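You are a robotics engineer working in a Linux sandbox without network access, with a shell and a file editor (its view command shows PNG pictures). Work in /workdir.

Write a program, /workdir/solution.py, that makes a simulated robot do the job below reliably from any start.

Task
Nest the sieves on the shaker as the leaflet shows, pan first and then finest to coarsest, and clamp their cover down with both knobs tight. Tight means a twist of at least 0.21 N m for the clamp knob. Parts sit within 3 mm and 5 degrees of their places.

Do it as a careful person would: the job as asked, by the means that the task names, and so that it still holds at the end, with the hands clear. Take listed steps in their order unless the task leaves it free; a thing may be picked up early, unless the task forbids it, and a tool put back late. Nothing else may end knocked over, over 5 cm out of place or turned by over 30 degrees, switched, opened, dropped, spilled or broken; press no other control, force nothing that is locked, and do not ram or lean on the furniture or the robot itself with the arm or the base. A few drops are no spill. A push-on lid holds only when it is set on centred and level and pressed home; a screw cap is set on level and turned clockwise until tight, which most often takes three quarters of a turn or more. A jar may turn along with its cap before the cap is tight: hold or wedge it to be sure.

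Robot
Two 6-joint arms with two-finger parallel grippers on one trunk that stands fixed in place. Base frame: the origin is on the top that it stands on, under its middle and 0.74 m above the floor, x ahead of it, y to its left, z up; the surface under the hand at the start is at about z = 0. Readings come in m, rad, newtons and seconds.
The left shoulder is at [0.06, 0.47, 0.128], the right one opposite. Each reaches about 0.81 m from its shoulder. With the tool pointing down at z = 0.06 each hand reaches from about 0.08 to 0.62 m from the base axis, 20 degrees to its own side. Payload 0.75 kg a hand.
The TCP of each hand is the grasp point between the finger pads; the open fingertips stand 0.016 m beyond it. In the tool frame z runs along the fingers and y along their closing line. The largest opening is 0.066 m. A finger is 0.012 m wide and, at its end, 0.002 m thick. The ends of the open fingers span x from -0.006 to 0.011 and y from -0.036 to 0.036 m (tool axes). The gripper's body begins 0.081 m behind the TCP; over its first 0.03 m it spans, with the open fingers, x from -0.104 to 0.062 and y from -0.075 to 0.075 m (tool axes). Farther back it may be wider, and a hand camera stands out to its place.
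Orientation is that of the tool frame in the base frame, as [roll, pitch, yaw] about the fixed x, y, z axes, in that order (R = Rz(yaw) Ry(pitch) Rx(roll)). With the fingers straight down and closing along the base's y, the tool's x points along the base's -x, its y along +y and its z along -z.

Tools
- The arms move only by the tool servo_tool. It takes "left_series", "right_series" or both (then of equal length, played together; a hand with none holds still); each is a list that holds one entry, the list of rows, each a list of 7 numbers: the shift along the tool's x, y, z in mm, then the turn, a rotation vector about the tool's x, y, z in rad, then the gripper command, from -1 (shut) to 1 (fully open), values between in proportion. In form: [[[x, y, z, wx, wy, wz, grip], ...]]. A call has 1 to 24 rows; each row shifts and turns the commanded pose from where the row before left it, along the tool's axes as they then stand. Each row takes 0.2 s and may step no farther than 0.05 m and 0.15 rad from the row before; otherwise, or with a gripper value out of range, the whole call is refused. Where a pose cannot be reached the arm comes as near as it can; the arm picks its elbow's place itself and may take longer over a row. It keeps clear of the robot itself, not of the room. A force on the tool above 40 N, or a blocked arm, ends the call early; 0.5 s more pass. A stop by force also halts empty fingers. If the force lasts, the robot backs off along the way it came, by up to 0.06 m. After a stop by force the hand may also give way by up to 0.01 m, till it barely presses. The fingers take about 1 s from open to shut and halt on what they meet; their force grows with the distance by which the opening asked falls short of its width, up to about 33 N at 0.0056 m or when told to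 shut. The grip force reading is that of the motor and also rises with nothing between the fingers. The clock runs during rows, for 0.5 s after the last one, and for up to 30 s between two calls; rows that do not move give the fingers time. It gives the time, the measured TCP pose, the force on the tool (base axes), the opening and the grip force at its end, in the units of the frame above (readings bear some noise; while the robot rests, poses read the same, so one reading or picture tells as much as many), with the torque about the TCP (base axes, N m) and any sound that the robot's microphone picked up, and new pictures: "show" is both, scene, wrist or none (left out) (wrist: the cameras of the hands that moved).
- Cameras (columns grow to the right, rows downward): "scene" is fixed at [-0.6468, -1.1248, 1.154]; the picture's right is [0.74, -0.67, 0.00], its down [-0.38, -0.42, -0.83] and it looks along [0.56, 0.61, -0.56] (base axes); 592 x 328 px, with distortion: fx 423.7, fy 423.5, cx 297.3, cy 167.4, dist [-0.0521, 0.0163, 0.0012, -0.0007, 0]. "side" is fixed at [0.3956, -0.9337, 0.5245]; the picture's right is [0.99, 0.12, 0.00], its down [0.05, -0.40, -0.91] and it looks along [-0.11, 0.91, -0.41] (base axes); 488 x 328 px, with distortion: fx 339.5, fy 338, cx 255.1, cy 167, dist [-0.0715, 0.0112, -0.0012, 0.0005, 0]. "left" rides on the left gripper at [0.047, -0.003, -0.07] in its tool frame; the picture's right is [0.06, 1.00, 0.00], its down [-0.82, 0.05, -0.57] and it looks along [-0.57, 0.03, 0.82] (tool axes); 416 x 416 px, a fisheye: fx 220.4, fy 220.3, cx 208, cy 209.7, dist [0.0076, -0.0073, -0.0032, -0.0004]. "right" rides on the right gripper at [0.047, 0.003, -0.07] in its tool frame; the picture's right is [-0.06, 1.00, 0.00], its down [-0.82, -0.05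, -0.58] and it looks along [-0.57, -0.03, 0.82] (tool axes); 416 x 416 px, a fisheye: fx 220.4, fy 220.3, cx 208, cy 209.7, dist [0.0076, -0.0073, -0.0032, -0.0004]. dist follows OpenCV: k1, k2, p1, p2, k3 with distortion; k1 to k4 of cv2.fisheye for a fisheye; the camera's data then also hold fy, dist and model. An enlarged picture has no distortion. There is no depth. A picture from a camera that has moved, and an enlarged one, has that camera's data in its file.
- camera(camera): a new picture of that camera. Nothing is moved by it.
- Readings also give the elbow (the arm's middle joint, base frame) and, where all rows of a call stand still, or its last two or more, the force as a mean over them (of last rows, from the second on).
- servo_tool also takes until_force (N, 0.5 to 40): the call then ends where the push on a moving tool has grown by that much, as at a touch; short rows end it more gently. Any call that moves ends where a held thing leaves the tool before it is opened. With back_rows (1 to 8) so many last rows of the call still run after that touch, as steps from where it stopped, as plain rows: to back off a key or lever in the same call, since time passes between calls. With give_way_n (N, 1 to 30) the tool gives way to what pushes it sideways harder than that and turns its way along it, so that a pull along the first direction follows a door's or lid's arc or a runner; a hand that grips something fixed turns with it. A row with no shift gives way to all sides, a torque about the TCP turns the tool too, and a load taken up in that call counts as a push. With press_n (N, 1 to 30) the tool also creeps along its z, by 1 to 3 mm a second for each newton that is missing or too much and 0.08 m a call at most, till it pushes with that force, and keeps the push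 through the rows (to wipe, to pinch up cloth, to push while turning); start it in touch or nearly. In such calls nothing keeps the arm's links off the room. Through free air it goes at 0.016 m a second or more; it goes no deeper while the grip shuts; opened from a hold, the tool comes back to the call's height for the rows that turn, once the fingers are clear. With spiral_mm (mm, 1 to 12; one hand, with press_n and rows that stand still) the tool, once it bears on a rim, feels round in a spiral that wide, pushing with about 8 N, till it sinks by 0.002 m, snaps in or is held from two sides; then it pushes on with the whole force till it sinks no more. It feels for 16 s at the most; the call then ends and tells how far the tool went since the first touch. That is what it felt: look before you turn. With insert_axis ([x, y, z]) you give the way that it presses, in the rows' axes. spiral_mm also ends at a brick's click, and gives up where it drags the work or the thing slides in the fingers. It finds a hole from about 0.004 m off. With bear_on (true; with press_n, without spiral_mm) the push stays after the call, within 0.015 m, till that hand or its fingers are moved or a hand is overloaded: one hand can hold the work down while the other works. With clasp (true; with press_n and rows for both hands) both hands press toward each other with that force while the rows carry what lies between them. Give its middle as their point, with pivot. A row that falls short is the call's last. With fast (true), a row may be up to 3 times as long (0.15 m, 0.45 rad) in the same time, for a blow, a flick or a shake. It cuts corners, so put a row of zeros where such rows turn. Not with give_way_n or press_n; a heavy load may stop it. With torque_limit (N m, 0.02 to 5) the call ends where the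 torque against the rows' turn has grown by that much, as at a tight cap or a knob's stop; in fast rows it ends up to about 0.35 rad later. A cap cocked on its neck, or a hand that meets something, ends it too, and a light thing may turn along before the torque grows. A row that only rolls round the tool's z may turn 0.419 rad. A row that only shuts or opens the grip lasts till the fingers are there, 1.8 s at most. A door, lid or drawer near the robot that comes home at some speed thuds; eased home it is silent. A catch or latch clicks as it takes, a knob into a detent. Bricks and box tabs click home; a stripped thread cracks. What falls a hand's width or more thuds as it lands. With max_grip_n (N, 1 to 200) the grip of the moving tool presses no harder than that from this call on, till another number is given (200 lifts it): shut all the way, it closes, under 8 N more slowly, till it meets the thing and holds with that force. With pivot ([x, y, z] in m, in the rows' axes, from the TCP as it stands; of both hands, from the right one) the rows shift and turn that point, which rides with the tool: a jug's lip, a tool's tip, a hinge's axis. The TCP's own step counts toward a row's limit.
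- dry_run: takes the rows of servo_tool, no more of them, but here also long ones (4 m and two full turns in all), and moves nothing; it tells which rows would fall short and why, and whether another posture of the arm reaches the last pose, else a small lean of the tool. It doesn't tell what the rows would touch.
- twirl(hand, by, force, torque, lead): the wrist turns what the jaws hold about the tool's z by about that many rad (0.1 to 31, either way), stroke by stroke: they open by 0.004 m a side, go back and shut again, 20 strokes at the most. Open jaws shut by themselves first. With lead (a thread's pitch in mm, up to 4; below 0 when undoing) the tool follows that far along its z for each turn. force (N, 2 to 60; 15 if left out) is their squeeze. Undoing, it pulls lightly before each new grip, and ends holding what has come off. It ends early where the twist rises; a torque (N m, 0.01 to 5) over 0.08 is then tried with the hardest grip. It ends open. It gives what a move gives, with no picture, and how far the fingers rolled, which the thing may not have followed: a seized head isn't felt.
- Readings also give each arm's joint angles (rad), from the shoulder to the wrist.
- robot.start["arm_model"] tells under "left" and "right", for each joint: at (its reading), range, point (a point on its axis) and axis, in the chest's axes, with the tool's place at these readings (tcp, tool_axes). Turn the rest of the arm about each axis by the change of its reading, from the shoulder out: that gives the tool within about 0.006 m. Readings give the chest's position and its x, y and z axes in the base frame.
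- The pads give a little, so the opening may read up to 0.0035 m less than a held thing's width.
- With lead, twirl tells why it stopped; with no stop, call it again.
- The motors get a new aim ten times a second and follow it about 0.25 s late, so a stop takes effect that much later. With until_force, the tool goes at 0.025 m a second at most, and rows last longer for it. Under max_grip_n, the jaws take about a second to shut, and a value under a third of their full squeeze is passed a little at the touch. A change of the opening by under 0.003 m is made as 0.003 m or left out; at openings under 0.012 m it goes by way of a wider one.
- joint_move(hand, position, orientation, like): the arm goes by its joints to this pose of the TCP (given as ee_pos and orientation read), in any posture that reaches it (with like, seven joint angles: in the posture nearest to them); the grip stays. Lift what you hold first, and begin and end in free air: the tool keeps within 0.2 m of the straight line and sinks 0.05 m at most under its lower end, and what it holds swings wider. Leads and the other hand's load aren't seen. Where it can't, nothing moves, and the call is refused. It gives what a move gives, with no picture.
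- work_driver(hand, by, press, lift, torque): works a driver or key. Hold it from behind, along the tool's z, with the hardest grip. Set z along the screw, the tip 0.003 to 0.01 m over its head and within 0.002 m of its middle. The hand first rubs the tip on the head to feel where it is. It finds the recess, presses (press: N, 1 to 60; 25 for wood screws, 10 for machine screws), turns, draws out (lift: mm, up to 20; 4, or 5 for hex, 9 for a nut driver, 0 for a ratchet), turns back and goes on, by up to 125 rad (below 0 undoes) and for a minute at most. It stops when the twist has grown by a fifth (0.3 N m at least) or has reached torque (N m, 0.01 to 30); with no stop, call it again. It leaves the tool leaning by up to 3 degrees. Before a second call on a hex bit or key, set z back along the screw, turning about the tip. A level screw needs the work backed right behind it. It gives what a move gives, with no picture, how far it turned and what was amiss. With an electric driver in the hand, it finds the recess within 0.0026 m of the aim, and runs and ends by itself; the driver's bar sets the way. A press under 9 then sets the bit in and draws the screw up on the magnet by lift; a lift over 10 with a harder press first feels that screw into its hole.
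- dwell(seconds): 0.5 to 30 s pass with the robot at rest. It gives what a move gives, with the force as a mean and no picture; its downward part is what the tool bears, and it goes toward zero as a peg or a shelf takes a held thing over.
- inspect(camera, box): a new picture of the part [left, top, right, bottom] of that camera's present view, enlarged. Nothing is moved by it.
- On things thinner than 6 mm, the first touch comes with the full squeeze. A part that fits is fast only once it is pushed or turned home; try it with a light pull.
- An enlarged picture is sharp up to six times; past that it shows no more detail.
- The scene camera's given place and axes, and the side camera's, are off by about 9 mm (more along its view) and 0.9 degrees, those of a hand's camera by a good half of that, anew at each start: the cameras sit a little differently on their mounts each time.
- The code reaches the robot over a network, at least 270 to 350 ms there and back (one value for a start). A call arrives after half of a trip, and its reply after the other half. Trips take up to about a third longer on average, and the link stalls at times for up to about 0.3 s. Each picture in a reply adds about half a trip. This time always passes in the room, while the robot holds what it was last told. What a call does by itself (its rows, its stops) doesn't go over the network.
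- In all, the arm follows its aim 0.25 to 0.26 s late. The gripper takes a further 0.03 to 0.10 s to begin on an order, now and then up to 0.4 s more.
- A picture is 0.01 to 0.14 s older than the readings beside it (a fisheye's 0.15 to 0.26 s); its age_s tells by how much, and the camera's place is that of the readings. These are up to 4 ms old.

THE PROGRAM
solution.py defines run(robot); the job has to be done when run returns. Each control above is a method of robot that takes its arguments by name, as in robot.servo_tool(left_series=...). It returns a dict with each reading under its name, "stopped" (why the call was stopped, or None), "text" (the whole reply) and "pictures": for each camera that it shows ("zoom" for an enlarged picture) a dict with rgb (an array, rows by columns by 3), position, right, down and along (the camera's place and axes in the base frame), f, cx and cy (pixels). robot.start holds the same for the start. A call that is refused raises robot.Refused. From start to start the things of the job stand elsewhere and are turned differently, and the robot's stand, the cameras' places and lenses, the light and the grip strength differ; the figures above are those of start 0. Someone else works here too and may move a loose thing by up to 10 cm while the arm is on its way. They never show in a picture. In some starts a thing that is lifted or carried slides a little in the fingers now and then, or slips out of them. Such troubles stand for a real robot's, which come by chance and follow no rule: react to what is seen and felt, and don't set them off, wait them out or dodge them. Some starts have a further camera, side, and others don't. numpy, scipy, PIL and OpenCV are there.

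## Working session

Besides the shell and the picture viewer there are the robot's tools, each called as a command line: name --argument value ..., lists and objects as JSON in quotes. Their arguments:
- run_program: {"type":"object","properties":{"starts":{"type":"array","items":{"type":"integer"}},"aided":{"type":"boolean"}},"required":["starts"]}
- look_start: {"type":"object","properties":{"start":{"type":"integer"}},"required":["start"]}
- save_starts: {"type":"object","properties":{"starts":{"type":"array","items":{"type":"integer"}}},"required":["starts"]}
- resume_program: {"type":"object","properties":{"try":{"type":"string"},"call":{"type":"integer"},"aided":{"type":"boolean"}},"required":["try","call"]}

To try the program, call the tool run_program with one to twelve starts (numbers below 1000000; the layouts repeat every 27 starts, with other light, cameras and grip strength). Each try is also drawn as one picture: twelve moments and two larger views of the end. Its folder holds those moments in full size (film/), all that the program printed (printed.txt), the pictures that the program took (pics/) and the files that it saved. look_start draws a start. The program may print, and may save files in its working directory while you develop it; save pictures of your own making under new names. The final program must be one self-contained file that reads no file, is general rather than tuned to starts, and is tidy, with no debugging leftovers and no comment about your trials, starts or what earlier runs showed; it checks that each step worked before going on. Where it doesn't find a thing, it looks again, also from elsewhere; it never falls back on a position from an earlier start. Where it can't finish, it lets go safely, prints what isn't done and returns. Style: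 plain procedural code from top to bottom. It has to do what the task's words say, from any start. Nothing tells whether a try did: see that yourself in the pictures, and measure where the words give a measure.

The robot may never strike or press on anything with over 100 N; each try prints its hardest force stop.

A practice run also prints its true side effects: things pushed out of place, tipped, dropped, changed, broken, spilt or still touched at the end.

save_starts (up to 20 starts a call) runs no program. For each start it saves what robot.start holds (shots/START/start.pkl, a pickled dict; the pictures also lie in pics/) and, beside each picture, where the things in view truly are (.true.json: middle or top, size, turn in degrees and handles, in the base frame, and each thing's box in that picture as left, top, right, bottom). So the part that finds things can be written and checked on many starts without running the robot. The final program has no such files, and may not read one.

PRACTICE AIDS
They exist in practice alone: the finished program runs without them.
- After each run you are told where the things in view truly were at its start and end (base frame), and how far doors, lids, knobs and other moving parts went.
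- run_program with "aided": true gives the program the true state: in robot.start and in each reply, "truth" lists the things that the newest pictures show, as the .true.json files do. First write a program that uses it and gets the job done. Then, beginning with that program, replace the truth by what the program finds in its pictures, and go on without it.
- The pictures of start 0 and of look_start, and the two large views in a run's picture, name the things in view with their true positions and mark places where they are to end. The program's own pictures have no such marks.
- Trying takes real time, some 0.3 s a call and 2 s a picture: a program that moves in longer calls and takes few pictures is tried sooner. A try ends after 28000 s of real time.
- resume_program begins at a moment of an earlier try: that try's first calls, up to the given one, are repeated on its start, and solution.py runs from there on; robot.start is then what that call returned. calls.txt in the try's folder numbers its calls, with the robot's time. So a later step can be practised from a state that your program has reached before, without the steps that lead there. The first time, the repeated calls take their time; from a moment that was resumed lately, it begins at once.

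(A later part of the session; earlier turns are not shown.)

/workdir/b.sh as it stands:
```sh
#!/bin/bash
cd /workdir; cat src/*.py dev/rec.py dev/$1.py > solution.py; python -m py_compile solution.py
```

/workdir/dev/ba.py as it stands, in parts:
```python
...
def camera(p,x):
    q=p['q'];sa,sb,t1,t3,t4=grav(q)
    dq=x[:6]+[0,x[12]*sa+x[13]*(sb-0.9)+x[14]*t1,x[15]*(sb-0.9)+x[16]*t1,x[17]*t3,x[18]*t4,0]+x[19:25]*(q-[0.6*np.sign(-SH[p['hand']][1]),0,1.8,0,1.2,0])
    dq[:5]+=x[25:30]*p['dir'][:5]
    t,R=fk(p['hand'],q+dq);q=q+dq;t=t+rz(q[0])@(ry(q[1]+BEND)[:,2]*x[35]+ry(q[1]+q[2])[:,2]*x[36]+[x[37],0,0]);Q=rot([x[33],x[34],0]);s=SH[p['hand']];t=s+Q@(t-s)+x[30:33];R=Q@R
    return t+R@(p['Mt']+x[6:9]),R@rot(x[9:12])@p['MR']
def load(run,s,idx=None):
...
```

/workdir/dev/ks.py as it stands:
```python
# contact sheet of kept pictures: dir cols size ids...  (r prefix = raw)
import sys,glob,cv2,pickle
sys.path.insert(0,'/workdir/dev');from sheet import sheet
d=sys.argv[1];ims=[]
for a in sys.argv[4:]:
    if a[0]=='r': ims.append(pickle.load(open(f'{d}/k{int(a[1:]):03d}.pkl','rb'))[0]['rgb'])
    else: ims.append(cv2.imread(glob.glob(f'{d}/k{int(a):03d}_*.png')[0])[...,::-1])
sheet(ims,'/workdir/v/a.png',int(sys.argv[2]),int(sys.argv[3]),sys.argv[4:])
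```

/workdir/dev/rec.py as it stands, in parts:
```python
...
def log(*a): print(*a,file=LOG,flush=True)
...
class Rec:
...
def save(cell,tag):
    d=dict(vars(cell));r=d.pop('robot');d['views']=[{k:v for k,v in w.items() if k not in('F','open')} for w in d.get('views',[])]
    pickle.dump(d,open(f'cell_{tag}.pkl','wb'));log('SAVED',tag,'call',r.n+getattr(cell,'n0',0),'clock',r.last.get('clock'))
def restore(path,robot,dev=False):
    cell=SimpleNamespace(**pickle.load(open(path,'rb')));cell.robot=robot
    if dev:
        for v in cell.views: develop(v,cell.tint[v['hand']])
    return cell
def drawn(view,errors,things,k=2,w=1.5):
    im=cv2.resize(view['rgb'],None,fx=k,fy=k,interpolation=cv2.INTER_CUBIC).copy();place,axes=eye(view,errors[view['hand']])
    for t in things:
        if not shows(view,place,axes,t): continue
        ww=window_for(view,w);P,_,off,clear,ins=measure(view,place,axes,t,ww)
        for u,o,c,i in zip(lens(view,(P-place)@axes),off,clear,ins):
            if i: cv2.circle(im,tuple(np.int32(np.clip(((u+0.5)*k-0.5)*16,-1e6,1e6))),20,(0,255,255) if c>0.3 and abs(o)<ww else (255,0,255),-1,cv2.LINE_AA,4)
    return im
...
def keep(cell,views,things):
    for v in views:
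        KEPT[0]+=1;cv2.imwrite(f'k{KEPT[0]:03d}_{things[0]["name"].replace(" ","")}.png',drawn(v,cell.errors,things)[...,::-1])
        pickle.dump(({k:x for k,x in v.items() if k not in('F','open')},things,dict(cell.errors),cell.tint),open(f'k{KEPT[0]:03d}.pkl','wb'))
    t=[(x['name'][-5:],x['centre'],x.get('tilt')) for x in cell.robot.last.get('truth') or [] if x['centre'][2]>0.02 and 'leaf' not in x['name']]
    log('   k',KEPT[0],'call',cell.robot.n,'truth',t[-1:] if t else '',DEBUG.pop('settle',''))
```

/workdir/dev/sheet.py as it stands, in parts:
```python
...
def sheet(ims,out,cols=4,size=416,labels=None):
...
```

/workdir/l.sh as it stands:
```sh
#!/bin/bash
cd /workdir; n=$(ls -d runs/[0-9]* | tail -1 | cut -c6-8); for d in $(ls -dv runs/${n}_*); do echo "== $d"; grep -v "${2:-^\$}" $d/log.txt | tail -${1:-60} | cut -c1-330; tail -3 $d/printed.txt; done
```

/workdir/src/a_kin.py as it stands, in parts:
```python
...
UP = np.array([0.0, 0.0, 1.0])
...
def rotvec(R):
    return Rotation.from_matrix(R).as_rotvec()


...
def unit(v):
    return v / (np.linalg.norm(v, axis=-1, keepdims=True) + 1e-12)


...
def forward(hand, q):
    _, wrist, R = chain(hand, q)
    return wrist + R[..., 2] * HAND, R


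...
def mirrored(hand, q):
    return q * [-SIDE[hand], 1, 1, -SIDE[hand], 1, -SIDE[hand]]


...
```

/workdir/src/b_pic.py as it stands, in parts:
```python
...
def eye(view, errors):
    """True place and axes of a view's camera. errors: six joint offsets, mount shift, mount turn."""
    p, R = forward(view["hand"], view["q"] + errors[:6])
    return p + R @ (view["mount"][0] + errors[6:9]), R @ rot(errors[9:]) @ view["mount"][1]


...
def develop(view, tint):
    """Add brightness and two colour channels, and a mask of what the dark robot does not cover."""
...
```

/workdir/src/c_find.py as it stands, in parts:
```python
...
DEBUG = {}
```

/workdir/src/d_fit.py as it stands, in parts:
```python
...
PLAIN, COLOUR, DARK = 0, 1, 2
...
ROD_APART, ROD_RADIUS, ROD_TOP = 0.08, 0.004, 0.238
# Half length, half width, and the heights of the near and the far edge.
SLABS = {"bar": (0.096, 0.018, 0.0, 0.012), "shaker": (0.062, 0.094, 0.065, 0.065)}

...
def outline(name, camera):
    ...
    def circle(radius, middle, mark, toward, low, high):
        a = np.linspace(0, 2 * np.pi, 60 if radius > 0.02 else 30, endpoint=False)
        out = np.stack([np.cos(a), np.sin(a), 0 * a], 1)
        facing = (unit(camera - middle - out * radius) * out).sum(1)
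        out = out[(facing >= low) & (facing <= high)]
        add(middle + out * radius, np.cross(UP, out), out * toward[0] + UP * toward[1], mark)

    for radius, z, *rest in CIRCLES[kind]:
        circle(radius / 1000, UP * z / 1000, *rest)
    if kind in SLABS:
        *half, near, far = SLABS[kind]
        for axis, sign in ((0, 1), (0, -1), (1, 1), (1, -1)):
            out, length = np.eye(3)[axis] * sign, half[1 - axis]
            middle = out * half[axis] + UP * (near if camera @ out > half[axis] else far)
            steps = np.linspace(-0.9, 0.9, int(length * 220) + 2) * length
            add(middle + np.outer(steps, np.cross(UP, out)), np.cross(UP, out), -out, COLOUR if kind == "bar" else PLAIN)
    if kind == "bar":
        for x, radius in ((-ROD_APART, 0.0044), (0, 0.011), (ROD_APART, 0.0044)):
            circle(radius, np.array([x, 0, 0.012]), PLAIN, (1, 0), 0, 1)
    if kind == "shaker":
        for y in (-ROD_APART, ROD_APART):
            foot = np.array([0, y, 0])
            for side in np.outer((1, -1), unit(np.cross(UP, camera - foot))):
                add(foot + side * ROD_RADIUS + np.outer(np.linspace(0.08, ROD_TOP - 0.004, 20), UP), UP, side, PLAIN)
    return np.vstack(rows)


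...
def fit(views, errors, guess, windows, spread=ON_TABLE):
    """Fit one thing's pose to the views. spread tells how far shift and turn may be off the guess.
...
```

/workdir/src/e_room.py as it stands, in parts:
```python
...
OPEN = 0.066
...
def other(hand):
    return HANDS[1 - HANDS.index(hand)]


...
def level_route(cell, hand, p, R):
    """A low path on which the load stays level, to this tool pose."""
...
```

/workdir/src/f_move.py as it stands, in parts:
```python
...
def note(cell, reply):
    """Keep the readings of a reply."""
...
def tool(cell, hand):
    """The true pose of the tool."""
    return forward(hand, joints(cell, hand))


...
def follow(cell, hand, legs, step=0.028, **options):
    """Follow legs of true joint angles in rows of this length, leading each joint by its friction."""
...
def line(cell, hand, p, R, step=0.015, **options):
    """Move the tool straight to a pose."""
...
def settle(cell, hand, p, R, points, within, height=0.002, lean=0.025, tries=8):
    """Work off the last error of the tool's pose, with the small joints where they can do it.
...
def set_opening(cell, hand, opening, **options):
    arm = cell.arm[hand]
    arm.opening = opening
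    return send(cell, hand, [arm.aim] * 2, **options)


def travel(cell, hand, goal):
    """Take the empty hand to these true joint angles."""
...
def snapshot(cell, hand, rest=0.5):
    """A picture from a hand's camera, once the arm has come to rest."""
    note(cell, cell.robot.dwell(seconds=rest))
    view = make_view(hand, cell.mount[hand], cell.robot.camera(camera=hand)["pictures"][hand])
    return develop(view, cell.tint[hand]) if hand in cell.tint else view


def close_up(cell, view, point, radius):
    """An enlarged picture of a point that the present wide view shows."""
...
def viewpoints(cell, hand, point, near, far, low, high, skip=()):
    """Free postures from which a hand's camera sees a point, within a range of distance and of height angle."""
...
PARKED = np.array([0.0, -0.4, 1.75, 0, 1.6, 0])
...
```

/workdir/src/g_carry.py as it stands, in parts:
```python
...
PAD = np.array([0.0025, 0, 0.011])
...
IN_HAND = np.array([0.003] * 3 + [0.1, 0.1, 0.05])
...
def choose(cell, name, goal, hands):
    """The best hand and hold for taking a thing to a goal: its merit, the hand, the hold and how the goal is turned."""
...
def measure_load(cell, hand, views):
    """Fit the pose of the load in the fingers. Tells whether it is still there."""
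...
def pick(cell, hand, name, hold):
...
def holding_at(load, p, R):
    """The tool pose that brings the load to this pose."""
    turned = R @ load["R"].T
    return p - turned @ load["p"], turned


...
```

View /workdir/v/a.png

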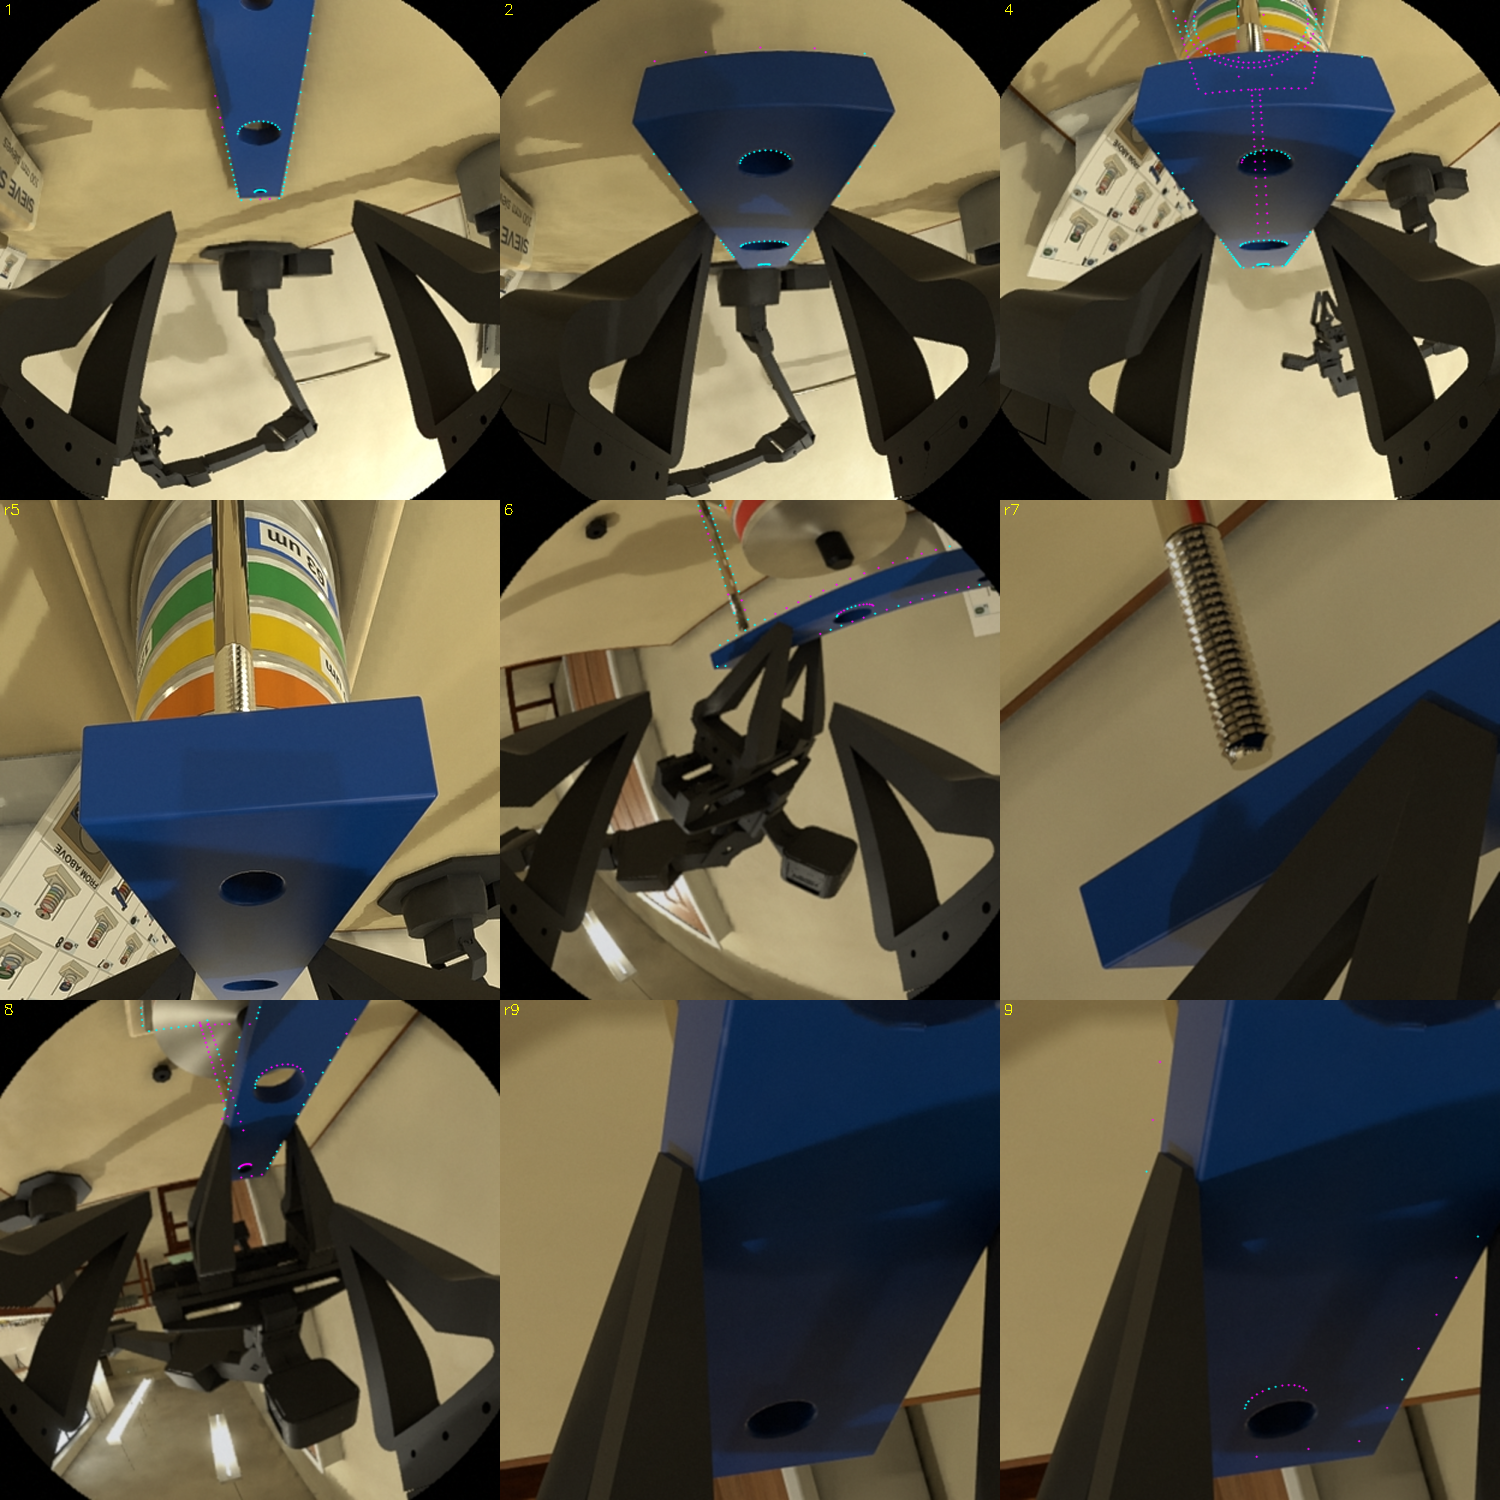

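```bash
cd /workdir; cat > dev/t31.py <<'E'
exec(open('/workdir/dev/env.py').read())
def kv(d,k):
    v,th,er,tint=pickle.load(open(f'{d}/k{k:03d}.pkl','rb'));return develop(v,tint[v['hand']]),th,er
D=dict(L=96.,W=18.,H=12.,r=4.4,rc=11.,a=80.)
old=outline
def outline(name,camera):
    if name!='bar': return old(name,camera)
    L,W,H,r,rc,a=[D[k]/1e3 for k in('L','W','H','r','rc','a')];rows=[]
    def add(points,tangents,toward,mark): rows.append(np.hstack([points,np.broadcast_to(tangents,points.shape),np.broadcast_to(toward,points.shape),np.full((len(points),1),mark)]))
    half=(L,W)
    for axis,sign in ((0,1),(0,-1),(1,1),(1,-1)):
        out,length=np.eye(3)[axis]*sign,half[1-axis];near=camera@out>half[axis]
        steps=np.linspace(-0.95,0.95,int(length*330)+6)*length
        for z,m in (((0,COLOUR),(H,PLAIN)) if near else ((H,COLOUR),)):
            add(out*half[axis]+UP*z+np.outer(steps,np.cross(UP,out)),np.cross(UP,out),-out if z else UP,m)
    for sx in(1,-1):
        for sy in (1,-1):
            if (camera[0]*sx>L)!=(camera[1]*sy>W): add(np.array([sx*L,sy*W,0])+np.outer(np.linspace(0.2,0.8,4)*H,UP),UP,-unit(np.array([sx,sy,0.])),COLOUR)
    t=np.linspace(0,2*np.pi,30,endpoint=False);o=np.stack([np.cos(t),np.sin(t),0*t],1)
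    for x,rr in((-a,r),(0,rc),(a,r)): add(np.array([x,0,H])+o*rr,np.cross(UP,o),o,PLAIN)
    return np.vstack(rows)
d='runs/020_start0';V=[kv(d,k) for k in(4,5)];er=V[0][2];b=V[0][1][1];views=[v[0] for v in V]
S=np.array([0.005]*3+[0.1]*3)
def cost(b):
    b=fit(views,er,b,[3,2,2,1.5,1.5],S);return b
b=fit(views,er,b,[12,8,6,4,3,3,2,2],S);print(b['match'],b['p']-V[0][1][1]['p'])
for it in range(2):
  for k in D:
    base=D[k];res=[]
    for dd in (-1,-0.5,-0.25,0,0.25,0.5,1):
        D[k]=base+dd;res.append((cost(b)['match'],D[k]))
    print(k,[(x,round(m,3)) for m,x in res])
    D[k]=max(res)[1] if k!='a' else base;b=cost(b)
print(D,b['p']-V[0][1][1]['p'])
W=[kv(d,k)[0] for k in(6,7,8,9)]
b2=fit(W,er,b,[8,6,4,3,2,2,1.5],S);print('other',b2['p']-b['p'],np.degrees(rotvec(b2['R']@b['R'].T)),b2['match'])
for ws in (views,W[:2]):
    sh=V[0][1][0];s2=fit(ws,er,sh,[4,3,2,2,1.5],np.array([0.005]*2+[1e-6]*4));print('shaker',s2['p']-sh['p'],s2['match'])
sheet([drawn(v,er,[b]) for v in views]+[drawn(v,er,[b2]) for v in W],'v/a.png',3,550)
E
python dev/t31.py
```

```text
0.7684125025411445 [-0.0008 -0.0005  0.0008]
L [(95.0, np.float64(0.706)), (95.5, np.float64(0.724)), (95.75, np.float64(0.718)), (96.0, np.float64(0.716)), (96.25, np.float64(0.707)), (96.5, np.float64(0.68)), (97.0, np.float64(0.645))]
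W [(17.0, np.float64(0.684)), (17.5, np.float64(0.69)), (17.75, np.float64(0.733)), (18.0, np.float64(0.734)), (18.25, np.float64(0.712)), (18.5, np.float64(0.705)), (19.0, np.float64(0.611))]
H [(11.0, np.float64(0.656)), (11.5, np.float64(0.725)), (11.75, np.float64(0.726)), (12.0, np.float64(0.734)), (12.25, np.float64(0.715)), (12.5, np.float64(0.692)), (13.0, np.float64(0.626))]
r [(3.4000000000000004, np.float64(0.652)), (3.9000000000000004, np.float64(0.655)), (4.15, np.float64(0.688)), (4.4, np.float64(0.733)), (4.65, np.float64(0.772)), (4.9, np.float64(0.763)), (5.4, np.float64(0.701))]
rc [(10.0, np.float64(0.739)), (10.5, np.float64(0.758)), (10.75, np.float64(0.77)), (11.0, np.float64(0.778)), (11.25, np.float64(0.779)), (11.5, np.float64(0.78)), (12.0, np.float64(0.765))]
a [(79.0, np.float64(0.702)), (79.5, np.float64(0.755)), (79.75, np.float64(0.77)), (80.0, np.float64(0.784)), (80.25, np.float64(0.783)), (80.5, np.float64(0.77)), (81.0, np.float64(0.722))]
L [(94.5, np.float64(0.693)), (95.0, np.float64(0.767)), (95.25, np.float64(0.771)), (95.5, np.float64(0.785)), (95.75, np.float64(0.773)), (96.0, np.float64(0.76)), (96.5, np.float64(0.682))]
W [(17.0, np.float64(0.727)), (17.5, np.float64(0.734)), (17.75, np.float64(0.773)), (18.0, np.float64(0.786)), (18.25, np.float64(0.782)), (18.5, np.float64(0.744)), (19.0, np.float64(0.65))]
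H [(11.0, np.float64(0.657)), (11.5, np.float64(0.757)), (11.75, np.float64(0.784)), (12.0, np.float64(0.785)), (12.25, np.float64(0.761)), (12.5, np.float64(0.735)), (13.0, np.float64(0.651))]
r [(3.6500000000000004, np.float64(0.652)), (4.15, np.float64(0.679)), (4.4, np.float64(0.734)), (4.65, np.float64(0.785)), (4.9, np.float64(0.751)), (5.15, np.float64(0.755)), (5.65, np.float64(0.69))]
rc [(10.5, np.float64(0.767)), (11.0, np.float64(0.782)), (11.25, np.float64(0.785)), (11.5, np.float64(0.785)), (11.75, np.float64(0.781)), (12.0, np.float64(0.771)), (12.5, np.float64(0.749))]
a [(79.0, np.float64(0.713)), (79.5, np.float64(0.739)), (79.75, np.float64(0.77)), (80.0, np.float64(0.786)), (80.25, np.float64(0.782)), (80.5, np.float64(0.771)), (81.0, np.float64(0.733))]
{'L': 95.5, 'W': 18.0, 'H': 12.0, 'r': 4.65, 'rc': 11.5, 'a': 80.0} [-0.0007 -0.0012  0.001 ]
other [ 0.0004 -0.0001  0.0009] [-0.0827  1.3383 -0.2387] 0.7092093916379775
shaker [ 0.0002 -0.0001  0.    ] 0.19672377289520865
shaker [ 0.0016 -0.0018  0.    ] 0.645981949911592
```

View /workdir/v/a.png

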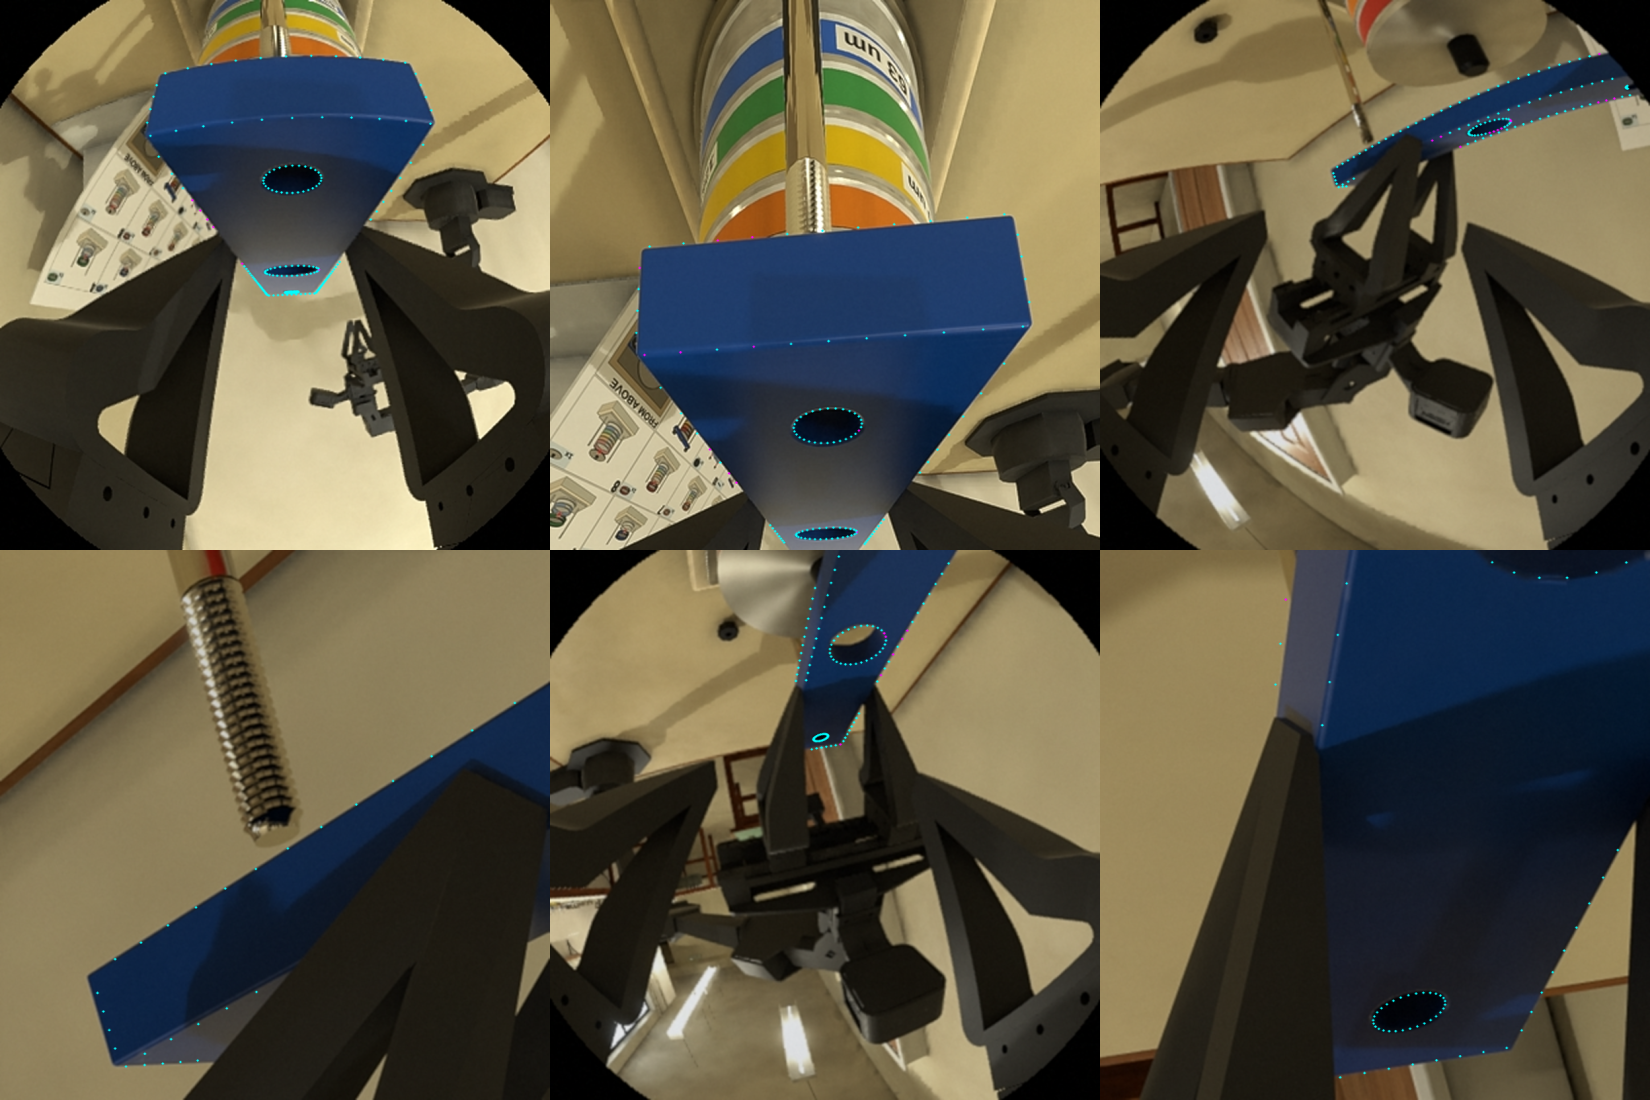

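```bash
cd /workdir; python - <<'E'
s=open('src/d_fit.py').read()
old=s[s.index("    if kind in SLABS:\n        *half, near, far"):s.index("    if kind == \"shaker\":\n        for y in")]
new='''    if kind in SLABS:
        *half, bottom, top = SLABS[kind]
        for axis, sign in ((0, 1), (0, -1), (1, 1), (1, -1)):
            out, length = np.eye(3)[axis] * sign, half[1 - axis]
            edge = out * half[axis] + np.outer(np.linspace(-0.9, 0.9, int(length * 200) + 5) * length, np.cross(UP, out))
            near = camera @ out > half[axis]
            add(edge + UP * top, np.cross(UP, out), -out, PLAIN if near or kind == "shaker" else COLOUR)
            if near and kind == "bar":
                add(edge + UP * bottom, np.cross(UP, out), UP, COLOUR)
    if kind == "bar":
        for x, radius in ((-ROD_APART, 0.0047), (0, 0.0113), (ROD_APART, 0.0047)):
            circle(radius, np.array([x, 0, 0.012]), PLAIN, (1, 0), -1, 1)
'''
s=s.replace(old,new).replace('''# Half length, half width, and the heights of the near and the far edge.
SLABS = {"bar": (0.096, 0.018, 0.0, 0.012), "shaker": (0.062, 0.094, 0.065, 0.065)}''','''# Half length, half width, bottom and top.
SLABS = {"bar": (0.0957, 0.018, 0.0, 0.012), "shaker": (0.062, 0.094, 0.055, 0.065)}''')
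open('src/d_fit.py','w').write(s)
E
cat > dev/e26.py <<'E'
def run(robot):
    robot=Rec(robot);cell=restore('../020_start0/cell_barup.pkl',robot);note(cell,robot.start);cell.n0=367
    sh=cell.things['shaker'];hand='right';arm=cell.arm[hand];R=cell.goal
    H=np.array([[0.08,0,0],[-0.08,0,0]])
    def holes():
        p,T=tool(cell,hand);P=p+(H@arm.load['R'].T+arm.load['p'])@T.T-sh['p']-H@R.T
        return (P*1e3).round(1).ravel()
    for dx,dy in ((0,0),(1.5,0),(-1.5,0),(0,1.5),(0,-1.5),(3,0),(-3,0),(0,3),(0,-3)):
        c=sh['p']+np.array([dx,dy,0])/1e3
        line(cell,hand,*holding_at(arm.load,c+0.248*UP,R),0.004)
        measure_load(cell,hand,[snapshot(cell,hand)]);pts=H@arm.load['R'].T+arm.load['p']
        line(cell,hand,*holding_at(arm.load,c+0.242*UP,R),0.003);settle(cell,hand,*holding_at(arm.load,c+0.242*UP,R),pts,0.0007,lean=0.015)
        log('TRY',dx,dy,holes(),DEBUG.pop('settle'))
        for z in (0.237,0.232,0.227):
            line(cell,hand,*holding_at(arm.load,c+z*UP,R),0.002);log('     ',z,holes(),arm.force)
        measure_load(cell,hand,[snapshot(cell,hand)]);log('     end',holes())
E
./b.sh e26
```

```text
(no output)
```

resume_program --try "020_start0" --call 367 --aided true

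```text
start 0: the program ran to its end; ended at 860 s after 143 calls; force stops 0; side effects: nest bar is still touched; picture: runs/021_start0/film.png
truly, at the start (base frame, m): catch pan middle [0.436, -0.324, 0.015], turned 111.0 degrees; nesting sieve middle [0.24, 0.456, 0.015], turned 79.0 degrees; nesting sieve middle [0.224, -0.197, 0.015], turned 163.0 degrees; nesting sieve middle [0.428, 0.247, 0.015], turned -105.0 degrees; nesting sieve middle [0.233, -0.393, 0.015], turned 3.0 degrees; nesting sieve middle [0.201, 0.254, 0.015], turned -22.0 degrees; nest cover middle [0.467, 0.433, 0.015], turned -65.0 degrees; clamp bar middle [0.21, 0.064, 0.006], turned 113.0 degrees; clamp knob middle [0.635, -0.11, 0.011], turned -145.0 degrees; clamp knob middle [0.39, -0.17, 0.011], turned 71.0 degrees
truly, at the end (base frame, m): catch pan middle [0.435, 0.039, 0.082], turned 161.0 degrees; nesting sieve middle [0.434, 0.039, 0.104], turned -29.0 degrees; nesting sieve middle [0.434, 0.039, 0.126], turned 59.0 degrees; nesting sieve middle [0.434, 0.039, 0.148], turned -54.0 degrees; nesting sieve middle [0.435, 0.039, 0.17], turned 113.0 degrees; nesting sieve middle [0.436, 0.04, 0.192], turned 66.0 degrees; nest cover middle [0.436, 0.041, 0.217], turned -164.0 degrees; clamp bar middle [0.434, 0.041, 0.234], turned 89.0 degrees; clamp knob middle [0.635, -0.11, 0.011], turned -145.0 degrees; clamp knob middle [0.39, -0.17, 0.011], turned 71.0 degrees
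```

```bash
cd /workdir; ./l.sh 100 '^   k'
```

```text
== runs/021_start0
   load bar shift [-0.7242 -0.5492  0.5648] turn [-0.0219  0.2812  0.4907] 0.77 152 width 0.0354
TRY 0 0 [ -0.7  -0.1 243.4  -0.9  -0.1 242.4] [4.4, '', 3.0, '', 3.3, '', 1.9, '', 1.9, '', 1.5, '', 1.1, '', 1.8, '']
      0.237 [ -0.8  -0.4 241.3  -1.   -0.4 240. ] [-0.7 -0.3  2.3]
      0.232 [ -1.1  -0.2 242.2  -1.   -0.2 239.7] [ 3.4  2.  10. ]
      0.227 [ -0.8   0.1 243.   -0.8   0.1 239.4] [ 1.8  2.6 11.5]
   load bar shift [ 0.3869 -0.1789 -0.5176] turn [-1.165  -0.3288 -0.3212] 0.77 152 width 0.0354
     end [ -0.1  -0.1 240.9  -0.7  -0.1 240.5]
   load bar shift [ 0.4677 -0.1031  0.3268] turn [ 0.313  -0.2959 -0.2588] 0.79 152 width 0.0354
TRY 1.5 0 [ -0.3  -0.6 240.7   0.3  -0.5 241.5] [5.9, '', 1.7, '', 1.1, '', 1.4, '2', 4.7, '', 2.8, '2', 1.4, '', 2.9, '']
      0.237 [  0.1  -1.  240.5   0.3  -1.  240.5] [13.3 10.   5.7]
      0.232 [  0.8  -0.1 242.3   0.9  -0.1 240.1] [2.1 1.2 9.3]
      0.227 [  0.7   0.1 243.2   0.9   0.2 239.6] [ 6.6  3.3 13. ]
   load bar shift [-0.7837  0.1264 -1.0286] turn [-1.2759  0.462   0.3925] 0.77 152 width 0.0354
     end [ -0.7   0.4 240.7   0.7   0.4 240.3]
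   load bar shift [ 0.2245 -0.3133  0.1951] turn [ 0.1719 -0.1242 -0.1022] 0.76 152 width 0.0354
TRY -1.5 0 [ -1.   -0.5 242.3  -1.8  -0.5 241.5] [3.2, '', 2.9, '', 1.4, '', 1.0]
      0.237 [ -0.7  -0.6 240.6  -0.8  -0.6 240.1] [ 6.6  4.4 10.6]
      0.232 [ -1.   -0.3 241.8  -0.7  -0.3 239.7] [ 6.8  4.3 11.5]
      0.227 [ -0.2  -0.  243.3  -0.6   0.  239.1] [ 7.4  5.2 13.1]
   load bar shift [ 0.449  -0.3831 -0.6437] turn [-1.457  -0.5483 -0.2039] 0.76 152 width 0.0354
     end [  0.6  -0.4 240.6  -0.4  -0.4 240.5]
   load bar shift [-0.626   0.568  -0.0291] turn [0.3251 0.6321 0.2046] 0.75 152 width 0.0354
TRY 0 1.5 [ -0.2   1.3 243.   -0.8   1.3 241.4] [4.3, '', 2.8, '', 1.1, '', 0.9]
      0.237 [ -0.5   1.8 237.1  -0.2   1.8 236.8] [1.4 2.  2.2]
      0.232 [  0.2   2.  227.8   0.1   2.  228.2] [3.8 5.8 2.1]
      0.227 [ -0.4   1.8 224.2  -0.1   1.8 224.4] [7.6 9.5 4.8]
   load bar shift [ 0.3256 -0.8487 -0.5649] turn [-0.8674 -0.7099  0.0739] 0.75 152 width 0.0354
     end [  0.    1.  222.3   0.3   1.  224.9]
   load bar shift [ 1.1146 -4.8037 -2.8032] turn [-4.1121 -0.71   -0.6386] 0.54 151 width 0.0354
TRY 0 -1.5 [ -1.3  -0.8 242.6  -1.4  -0.8 243.6] [3.3, '2', 2.0, '2', 2.3, '0', 2.5, '0', 2.1, '02', 1.9, '', 2.1, '2', 1.9, '0']
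      0.237 [ -1.2  -1.7 235.3  -1.4  -1.7 236.2] [10.4 10.7  0.3]
      0.232 [ -1.2  -1.5 236.   -1.3  -1.5 235.3] [0.9 2.3 5. ]
      0.227 [ -0.5  -1.1 234.9  -0.4  -1.1 232.9] [6.2 5.6 9.7]
   load bar shift [ 0.8836 -2.8783  4.4854] turn [ 1.7469 -0.5893 -0.3952] 0.33 162 width 0.0354
     end [  1.   -4.  241.8   0.3  -3.8 234.9]
   load bar shift [ 0.2442 -3.9701 -4.4733] turn [-4.0982  1.2095  0.5781] 0.37 161 width 0.0354
TRY 3 0 [  8.8  -4.2 242.8   7.   -4.2 243. ] [10.5, '0', 10.2, '0', 10.5, '0', 10.9, '02', 13.3, '02', 8.7, '0', 8.6, '0', 8.7, '0']
      0.237 [  7.3  -5.2 235.8   6.3  -5.2 237.3] [4.6 0.2 7.7]
      0.232 [  7.3  -5.1 236.8   6.3  -5.1 236.9] [ 4.3  0.1 10.2]
      0.227 [  7.1  -4.7 238.2   6.   -4.7 235.9] [ 5.6  0.9 12.3]
   load bar shift [-0.9322 -0.621   8.4464] turn [ 5.1464 -0.406   0.2661] 0.34 161 width 0.0354
     end [  5.7  -5.8 253.7   5.5  -4.9 237.1]
   load bar shift [ 0.7221 -1.3552 -6.3822] turn [-4.4492 -0.7067 -0.5685] 0.28 146 width 0.0354
TRY -3 0 [  3.8  -5.3 243.9   2.2  -5.3 243.7] [10.4, '0', 10.5, '0', 10.6, '0', 10.6, '0', 10.7, '0', 10.5, '0', 11.2, '012', 11.2, '0']
      0.237 [  3.5  -5.2 240.7   1.7  -5.3 240.7] [ 0.2 -2.1  5. ]
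      0.232 [  3.1  -5.3 242.3   1.8  -5.3 239.8] [7.2 3.4 9.9]
      0.227 [  3.4  -5.  243.3   1.5  -4.9 239.6] [ 4.  -0.2 10.9]
   load bar shift [ 1.6042 -2.7312 -5.3448] turn [-4.7799 -0.4157 -0.9012] 0.22 144 width 0.0354
     end [  3.3  -4.9 243.4   1.4  -4.8 239.7]
   load bar shift [ 0.5372 -1.5215 -5.0343] turn [-3.7209 -0.564  -0.3515] 0.23 146 width 0.0354
TRY 0 3 [  7.   -2.6 240.9   4.5  -2.6 241.4] [11.9, '0', 12.1, '0', 15.3, '0', 14.9, '0', 14.6, '0', 11.4, '0', 11.3, '0', 11.5, '0']
      0.237 [  5.9  -1.3 242.    4.9  -1.3 241. ] [7.8 3.4 9.7]
      0.232 [  5.9  -1.4 243.    4.7  -1.4 240.3] [ 7.6  2.3 12.2]
      0.227 [  5.7  -1.5 243.7   4.4  -1.5 240.4] [ 5.3 -0.1 13.6]
   load bar shift [-0.5932 -3.8057 -3.3875] turn [-3.9843 -0.0624  0.0969] 0.19 144 width 0.0354
     end [  5.7  -1.4 243.8   4.4  -1.4 240.5]
   load bar shift [-1.8399 -1.4569 -6.2409] turn [-4.3426  1.8744  1.8402] 0.32 147 width 0.0354
TRY 0 -3 [ -1.2  -2.5 239.7  -1.2  -2.5 241.3] [3.1, '2', 3.2, '0', 2.6, '0', 3.0, '2', 3.1, '2', 2.7, '', 2.5, '', 2.4, '']
      0.237 [ -1.5  -3.7 237.3  -0.8  -3.7 238.1] [13.1 12.2  3.7]
      0.232 [ -1.6  -3.8 238.2  -1.   -3.7 237.9] [4.9 2.8 9.3]
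      0.227 [ -1.3  -3.6 239.8  -0.8  -3.6 237.2] [2.3 1.3 9.6]
   load bar shift [-0.1979 -1.5382  5.0786] turn [ 2.3627 -0.068  -0.2026] 0.36 162 width 0.0354
     end [ -1.3  -5.3 248.4  -1.3  -5.  238.9]
```

```bash
cd /workdir; cat > dev/e27.py <<'E'
def run(robot):
    robot=Rec(robot);cell=restore('../020_start0/cell_barup.pkl',robot);note(cell,robot.start);cell.n0=367
    sh=cell.things['shaker'];hand='right';arm=cell.arm[hand];R=cell.goal
    H=np.array([[0.08,0,0],[-0.08,0,0]])
    def holes():
        p,T=tool(cell,hand);P=p+(H@arm.load['R'].T+arm.load['p'])@T.T-sh['p']-H@R.T
        return (P*1e3).round(1).ravel()
    for dx,dy in ((1.5,-0.5),):
        c=sh['p']+np.array([dx,dy,0])/1e3
        line(cell,hand,*holding_at(arm.load,c+0.248*UP,R),0.004)
        measure_load(cell,hand,[snapshot(cell,hand)]);pts=H@arm.load['R'].T+arm.load['p']
        line(cell,hand,*holding_at(arm.load,c+0.243*UP,R),0.003);settle(cell,hand,*holding_at(arm.load,c+0.243*UP,R),pts,0.001,lean=0.015)
        log('TRY',dx,dy,holes(),DEBUG.pop('settle'))
        ax=forward(hand,arm.aim)[1].T@-UP
        r=note(cell,robot.servo_tool(right_series=[[[0,0,0,0,0,0,-1]]*5],press_n=8,spiral_mm=5,insert_axis=ax.tolist()))
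        log(r['text']);log(holes())
        measure_load(cell,hand,[snapshot(cell,hand)]);log('     end',holes())
E
./b.sh e27
```

```text
(no output)
```

resume_program --try "020_start0" --call 367 --aided true

```text
start 0: the program ran to its end; ended at 660 s after 9 calls; force stops 0; side effects: nest bar is still touched; picture: runs/022_start0/film.png
truly, at the start (base frame, m): catch pan middle [0.436, -0.324, 0.015], turned 111.0 degrees; nesting sieve middle [0.24, 0.456, 0.015], turned 79.0 degrees; nesting sieve middle [0.224, -0.197, 0.015], turned 163.0 degrees; nesting sieve middle [0.428, 0.247, 0.015], turned -105.0 degrees; nesting sieve middle [0.233, -0.393, 0.015], turned 3.0 degrees; nesting sieve middle [0.201, 0.254, 0.015], turned -22.0 degrees; nest cover middle [0.467, 0.433, 0.015], turned -65.0 degrees; clamp bar middle [0.21, 0.064, 0.006], turned 113.0 degrees; clamp knob middle [0.635, -0.11, 0.011], turned -145.0 degrees; clamp knob middle [0.39, -0.17, 0.011], turned 71.0 degrees
truly, at the end (base frame, m): catch pan middle [0.435, 0.039, 0.082], turned 161.0 degrees; nesting sieve middle [0.434, 0.039, 0.104], turned -29.0 degrees; nesting sieve middle [0.434, 0.039, 0.126], turned 60.0 degrees; nesting sieve middle [0.434, 0.039, 0.148], turned -54.0 degrees; nesting sieve middle [0.435, 0.039, 0.17], turned 113.0 degrees; nesting sieve middle [0.435, 0.04, 0.192], turned 66.0 degrees; nest cover middle [0.435, 0.041, 0.217], turned -164.0 degrees; clamp bar middle [0.435, 0.04, 0.217], turned 90.0 degrees; clamp knob middle [0.635, -0.11, 0.011], turned -145.0 degrees; clamp knob middle [0.39, -0.17, 0.011], turned 71.0 degrees
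```

```bash
cd /workdir; ./l.sh 100 '^   k' | grep -v '^left\|^chest\|^truth'
```

```text
== runs/022_start0
   load bar shift [-0.5596 -0.5314  0.5314] turn [-0.0414  0.2746  0.3667] 0.78 152 width 0.0354
TRY 1.5 -0.5 [  0.9  -0.1 243.3   1.   -0.1 242.4] [3.2, '', 1.2, '', 0.7]
call 7 stopped: stopped in row 5 (right hand): it sank and bears again, or is held from two sides; the commanded pose is now the measured one
clock: 657.8
right_ee_pos: [0.4317, -0.0031, 0.2169]
right_orientation: [-3.098, 0.765, -1.464]
right_force: [-1.0, -1.5, -0.9]
right_mean force: [6.43, 6.19, 5.52]
right_wrist_torque: [-0.1, 0.05, 0.18]
right_gripper_width: 0.0354
right_grasp_force: 33.1
right_joint angles: [0.716, 0.518, 0.0, 1.044, 0.641, 1.131, -1.091]
right_elbow: [0.211, -0.3381, 0.359]
right joints allow a turn about the tool's z of: [4.014, -1.92]
the right tool went since the first touch: [-0.0011, 0.0021, -0.0313]
stopped in row 5 (right hand): it sank and bears again, or is held from two sides; the commanded pose is now the measured one
[  0.    2.7 215.7   0.4   3.  206.5]
   load bar shift [0.264  1.0829 0.4378] turn [-0.8415  0.382  -0.2514] 0.55 153 width 0.0354
     end [  0.7   3.8 214.7   0.4   4.  208.2]
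```

```bash
cd /workdir; cat > dev/e28.py <<'E'
def run(robot):
    robot=Rec(robot);cell=restore('../020_start0/cell_barup.pkl',robot);note(cell,robot.start);cell.n0=374
    sh=cell.things['shaker'];hand='right';arm=cell.arm[hand]
    travel(cell,'left',mirrored('left',PARKED))
    arm.aim=arm.q;arm.side=np.zeros(6);arm.lost=False
    set_opening(cell,hand,0.052);arm.load=None;cell.things['bar']=dict(name='bar',p=sh['p']+0.211*UP,R=cell.goal)
    p,R=tool(cell,hand);line(cell,hand,p+0.04*UP,R,0.006);arm.opening=OPEN
    v=snapshot(cell,hand);b=fit([v],cell.errors,cell.things['bar'],[12,8,6,4,3,2,2],IN_HAND);log((b['p']-sh['p'])*1e3,b['match'],np.degrees(rotvec(b['R']@cell.goal.T)));keep(cell,[v],[b,sh])
    travel(cell,hand,mirrored(hand,PARKED));save(cell,'bar')
    name='knob 1';goal=dict(p=sh['p']+0.24*UP+sh['R']@[0,-0.08,0],R=sh['R'])
    merit,hand,hold,R=choose(cell,name,goal,['right']);log(name,hand,merit,DEBUG['choose'],hold)
    pick(cell,hand,name,hold);arm=cell.arm[hand]
    v=snapshot(cell,hand);p,T=tool(cell,hand);keep(cell,[close_up(cell,v,p+T@PAD,0.025)],[DEBUG['seen']])
    follow(cell,hand,level_route(cell,hand,*holding_at(arm.load,goal['p']+0.012*UP,R)),0.02)
    v=snapshot(cell,hand);measure_load(cell,hand,[v]);cell.goal=R
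    keep(cell,[v,close_up(cell,v,goal['p']+0.005*UP,0.03)],[sh,DEBUG['seen']])
    save(cell,'knobup')
    o=other(hand);pt=goal['p']+0.01*UP
    q,pl=viewpoints(cell,o,pt,0.12,0.2,-0.3,1.0,skip=['shaker'])
    for k in (pl[:,2].argmin(),pl[:,2].argmax()):
        travel(cell,o,q[k]);v=snapshot(cell,o);keep(cell,[v,close_up(cell,v,pt,0.025)],[sh,DEBUG['seen']])
E
./b.sh e28
```

```text
(no output)
```

resume_program --try "022_start0" --call 374 --aided true

```text
start 0: the program ran to its end; ended at 725 s after 37 calls; force stops 0; side effects: nest knob1 is still touched; picture: runs/023_start0/film.png
truly, at the start (base frame, m): catch pan middle [0.436, -0.324, 0.015], turned 111.0 degrees; nesting sieve middle [0.24, 0.456, 0.015], turned 79.0 degrees; nesting sieve middle [0.224, -0.197, 0.015], turned 163.0 degrees; nesting sieve middle [0.428, 0.247, 0.015], turned -105.0 degrees; nesting sieve middle [0.233, -0.393, 0.015], turned 3.0 degrees; nesting sieve middle [0.201, 0.254, 0.015], turned -22.0 degrees; nest cover middle [0.467, 0.433, 0.015], turned -65.0 degrees; clamp bar middle [0.21, 0.064, 0.006], turned 113.0 degrees; clamp knob middle [0.635, -0.11, 0.011], turned -145.0 degrees; clamp knob middle [0.39, -0.17, 0.011], turned 71.0 degrees
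truly, at the end (base frame, m): catch pan middle [0.435, 0.039, 0.082], turned 161.0 degrees; nesting sieve middle [0.434, 0.039, 0.104], turned -29.0 degrees; nesting sieve middle [0.434, 0.039, 0.126], turned 60.0 degrees; nesting sieve middle [0.434, 0.039, 0.148], turned -54.0 degrees; nesting sieve middle [0.435, 0.039, 0.17], turned 113.0 degrees; nesting sieve middle [0.435, 0.04, 0.192], turned 66.0 degrees; nest cover middle [0.435, 0.041, 0.217], turned -164.0 degrees; clamp bar middle [0.435, 0.04, 0.217], turned 90.0 degrees; clamp knob middle [0.635, -0.11, 0.011], turned -145.0 degrees; clamp knob middle [0.436, -0.041, 0.277], turned 41.0 degrees
```

```bash
cd /workdir; ./l.sh 100; python dev/ks.py runs/023_start0 4 450 1 2 r3 r4 r5 r7 r8 r9 r10 r11
```

```text
== runs/023_start0
[ -0.2498   0.1642 209.9344] 0.7238157720837363 [-0.0569  1.5476 -0.0534]
   k 1 call 5 truth [('p bar', [0.435, 0.04, 0.217], 0)] 
SAVED bar call 380 clock 672.8
knob 1 right 0.03230097969369074 (np.float64(0.024233048398856313), np.float64(0.026106608075315826), np.float64(35.00000000000002), np.float64(0.0), np.int64(50)) (array([-0.0007, -0.0042,  0.0249]), array([[-0.1422, -0.9848,  0.0996],
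       [-0.8067,  0.1736,  0.5649],
       [-0.5736,  0.    , -0.8192]]))
   hover knob 1 [ 0.7066 -1.0921 -0.    ] 0.74 30
   k 2 call 9 truth [('p bar', [0.435, 0.04, 0.217], 0)] 
   load knob 1 shift [0. 0. 0.] turn [0. 0. 0.] 0.0 0 width 0.0286
   k 3 call 20 truth [(' knob', [0.397, -0.168, 0.058], 2)] [5.4, '12', 1.1, '12', 0.6, 5.9, '12', 2.4, '', 2.2, '', 0.8]
   k 4 call 23 truth [(' knob', [0.398, -0.168, 0.059], 2)] 
   load knob 1 shift [0. 0. 0.] turn [0. 0. 0.] 0.0 0 width 0.0286
   k 5 call 26 truth [(' knob', [0.434, -0.041, 0.277], 2)] 
   k 7 call 27 truth [(' knob', [0.434, -0.041, 0.277], 2)] 
SAVED knobup call 401 clock None
   k 9 call 32 truth [(' knob', [0.435, -0.041, 0.278], 2)] 
   k 11 call 37 truth [(' knob', [0.436, -0.041, 0.277], 2)] 
```

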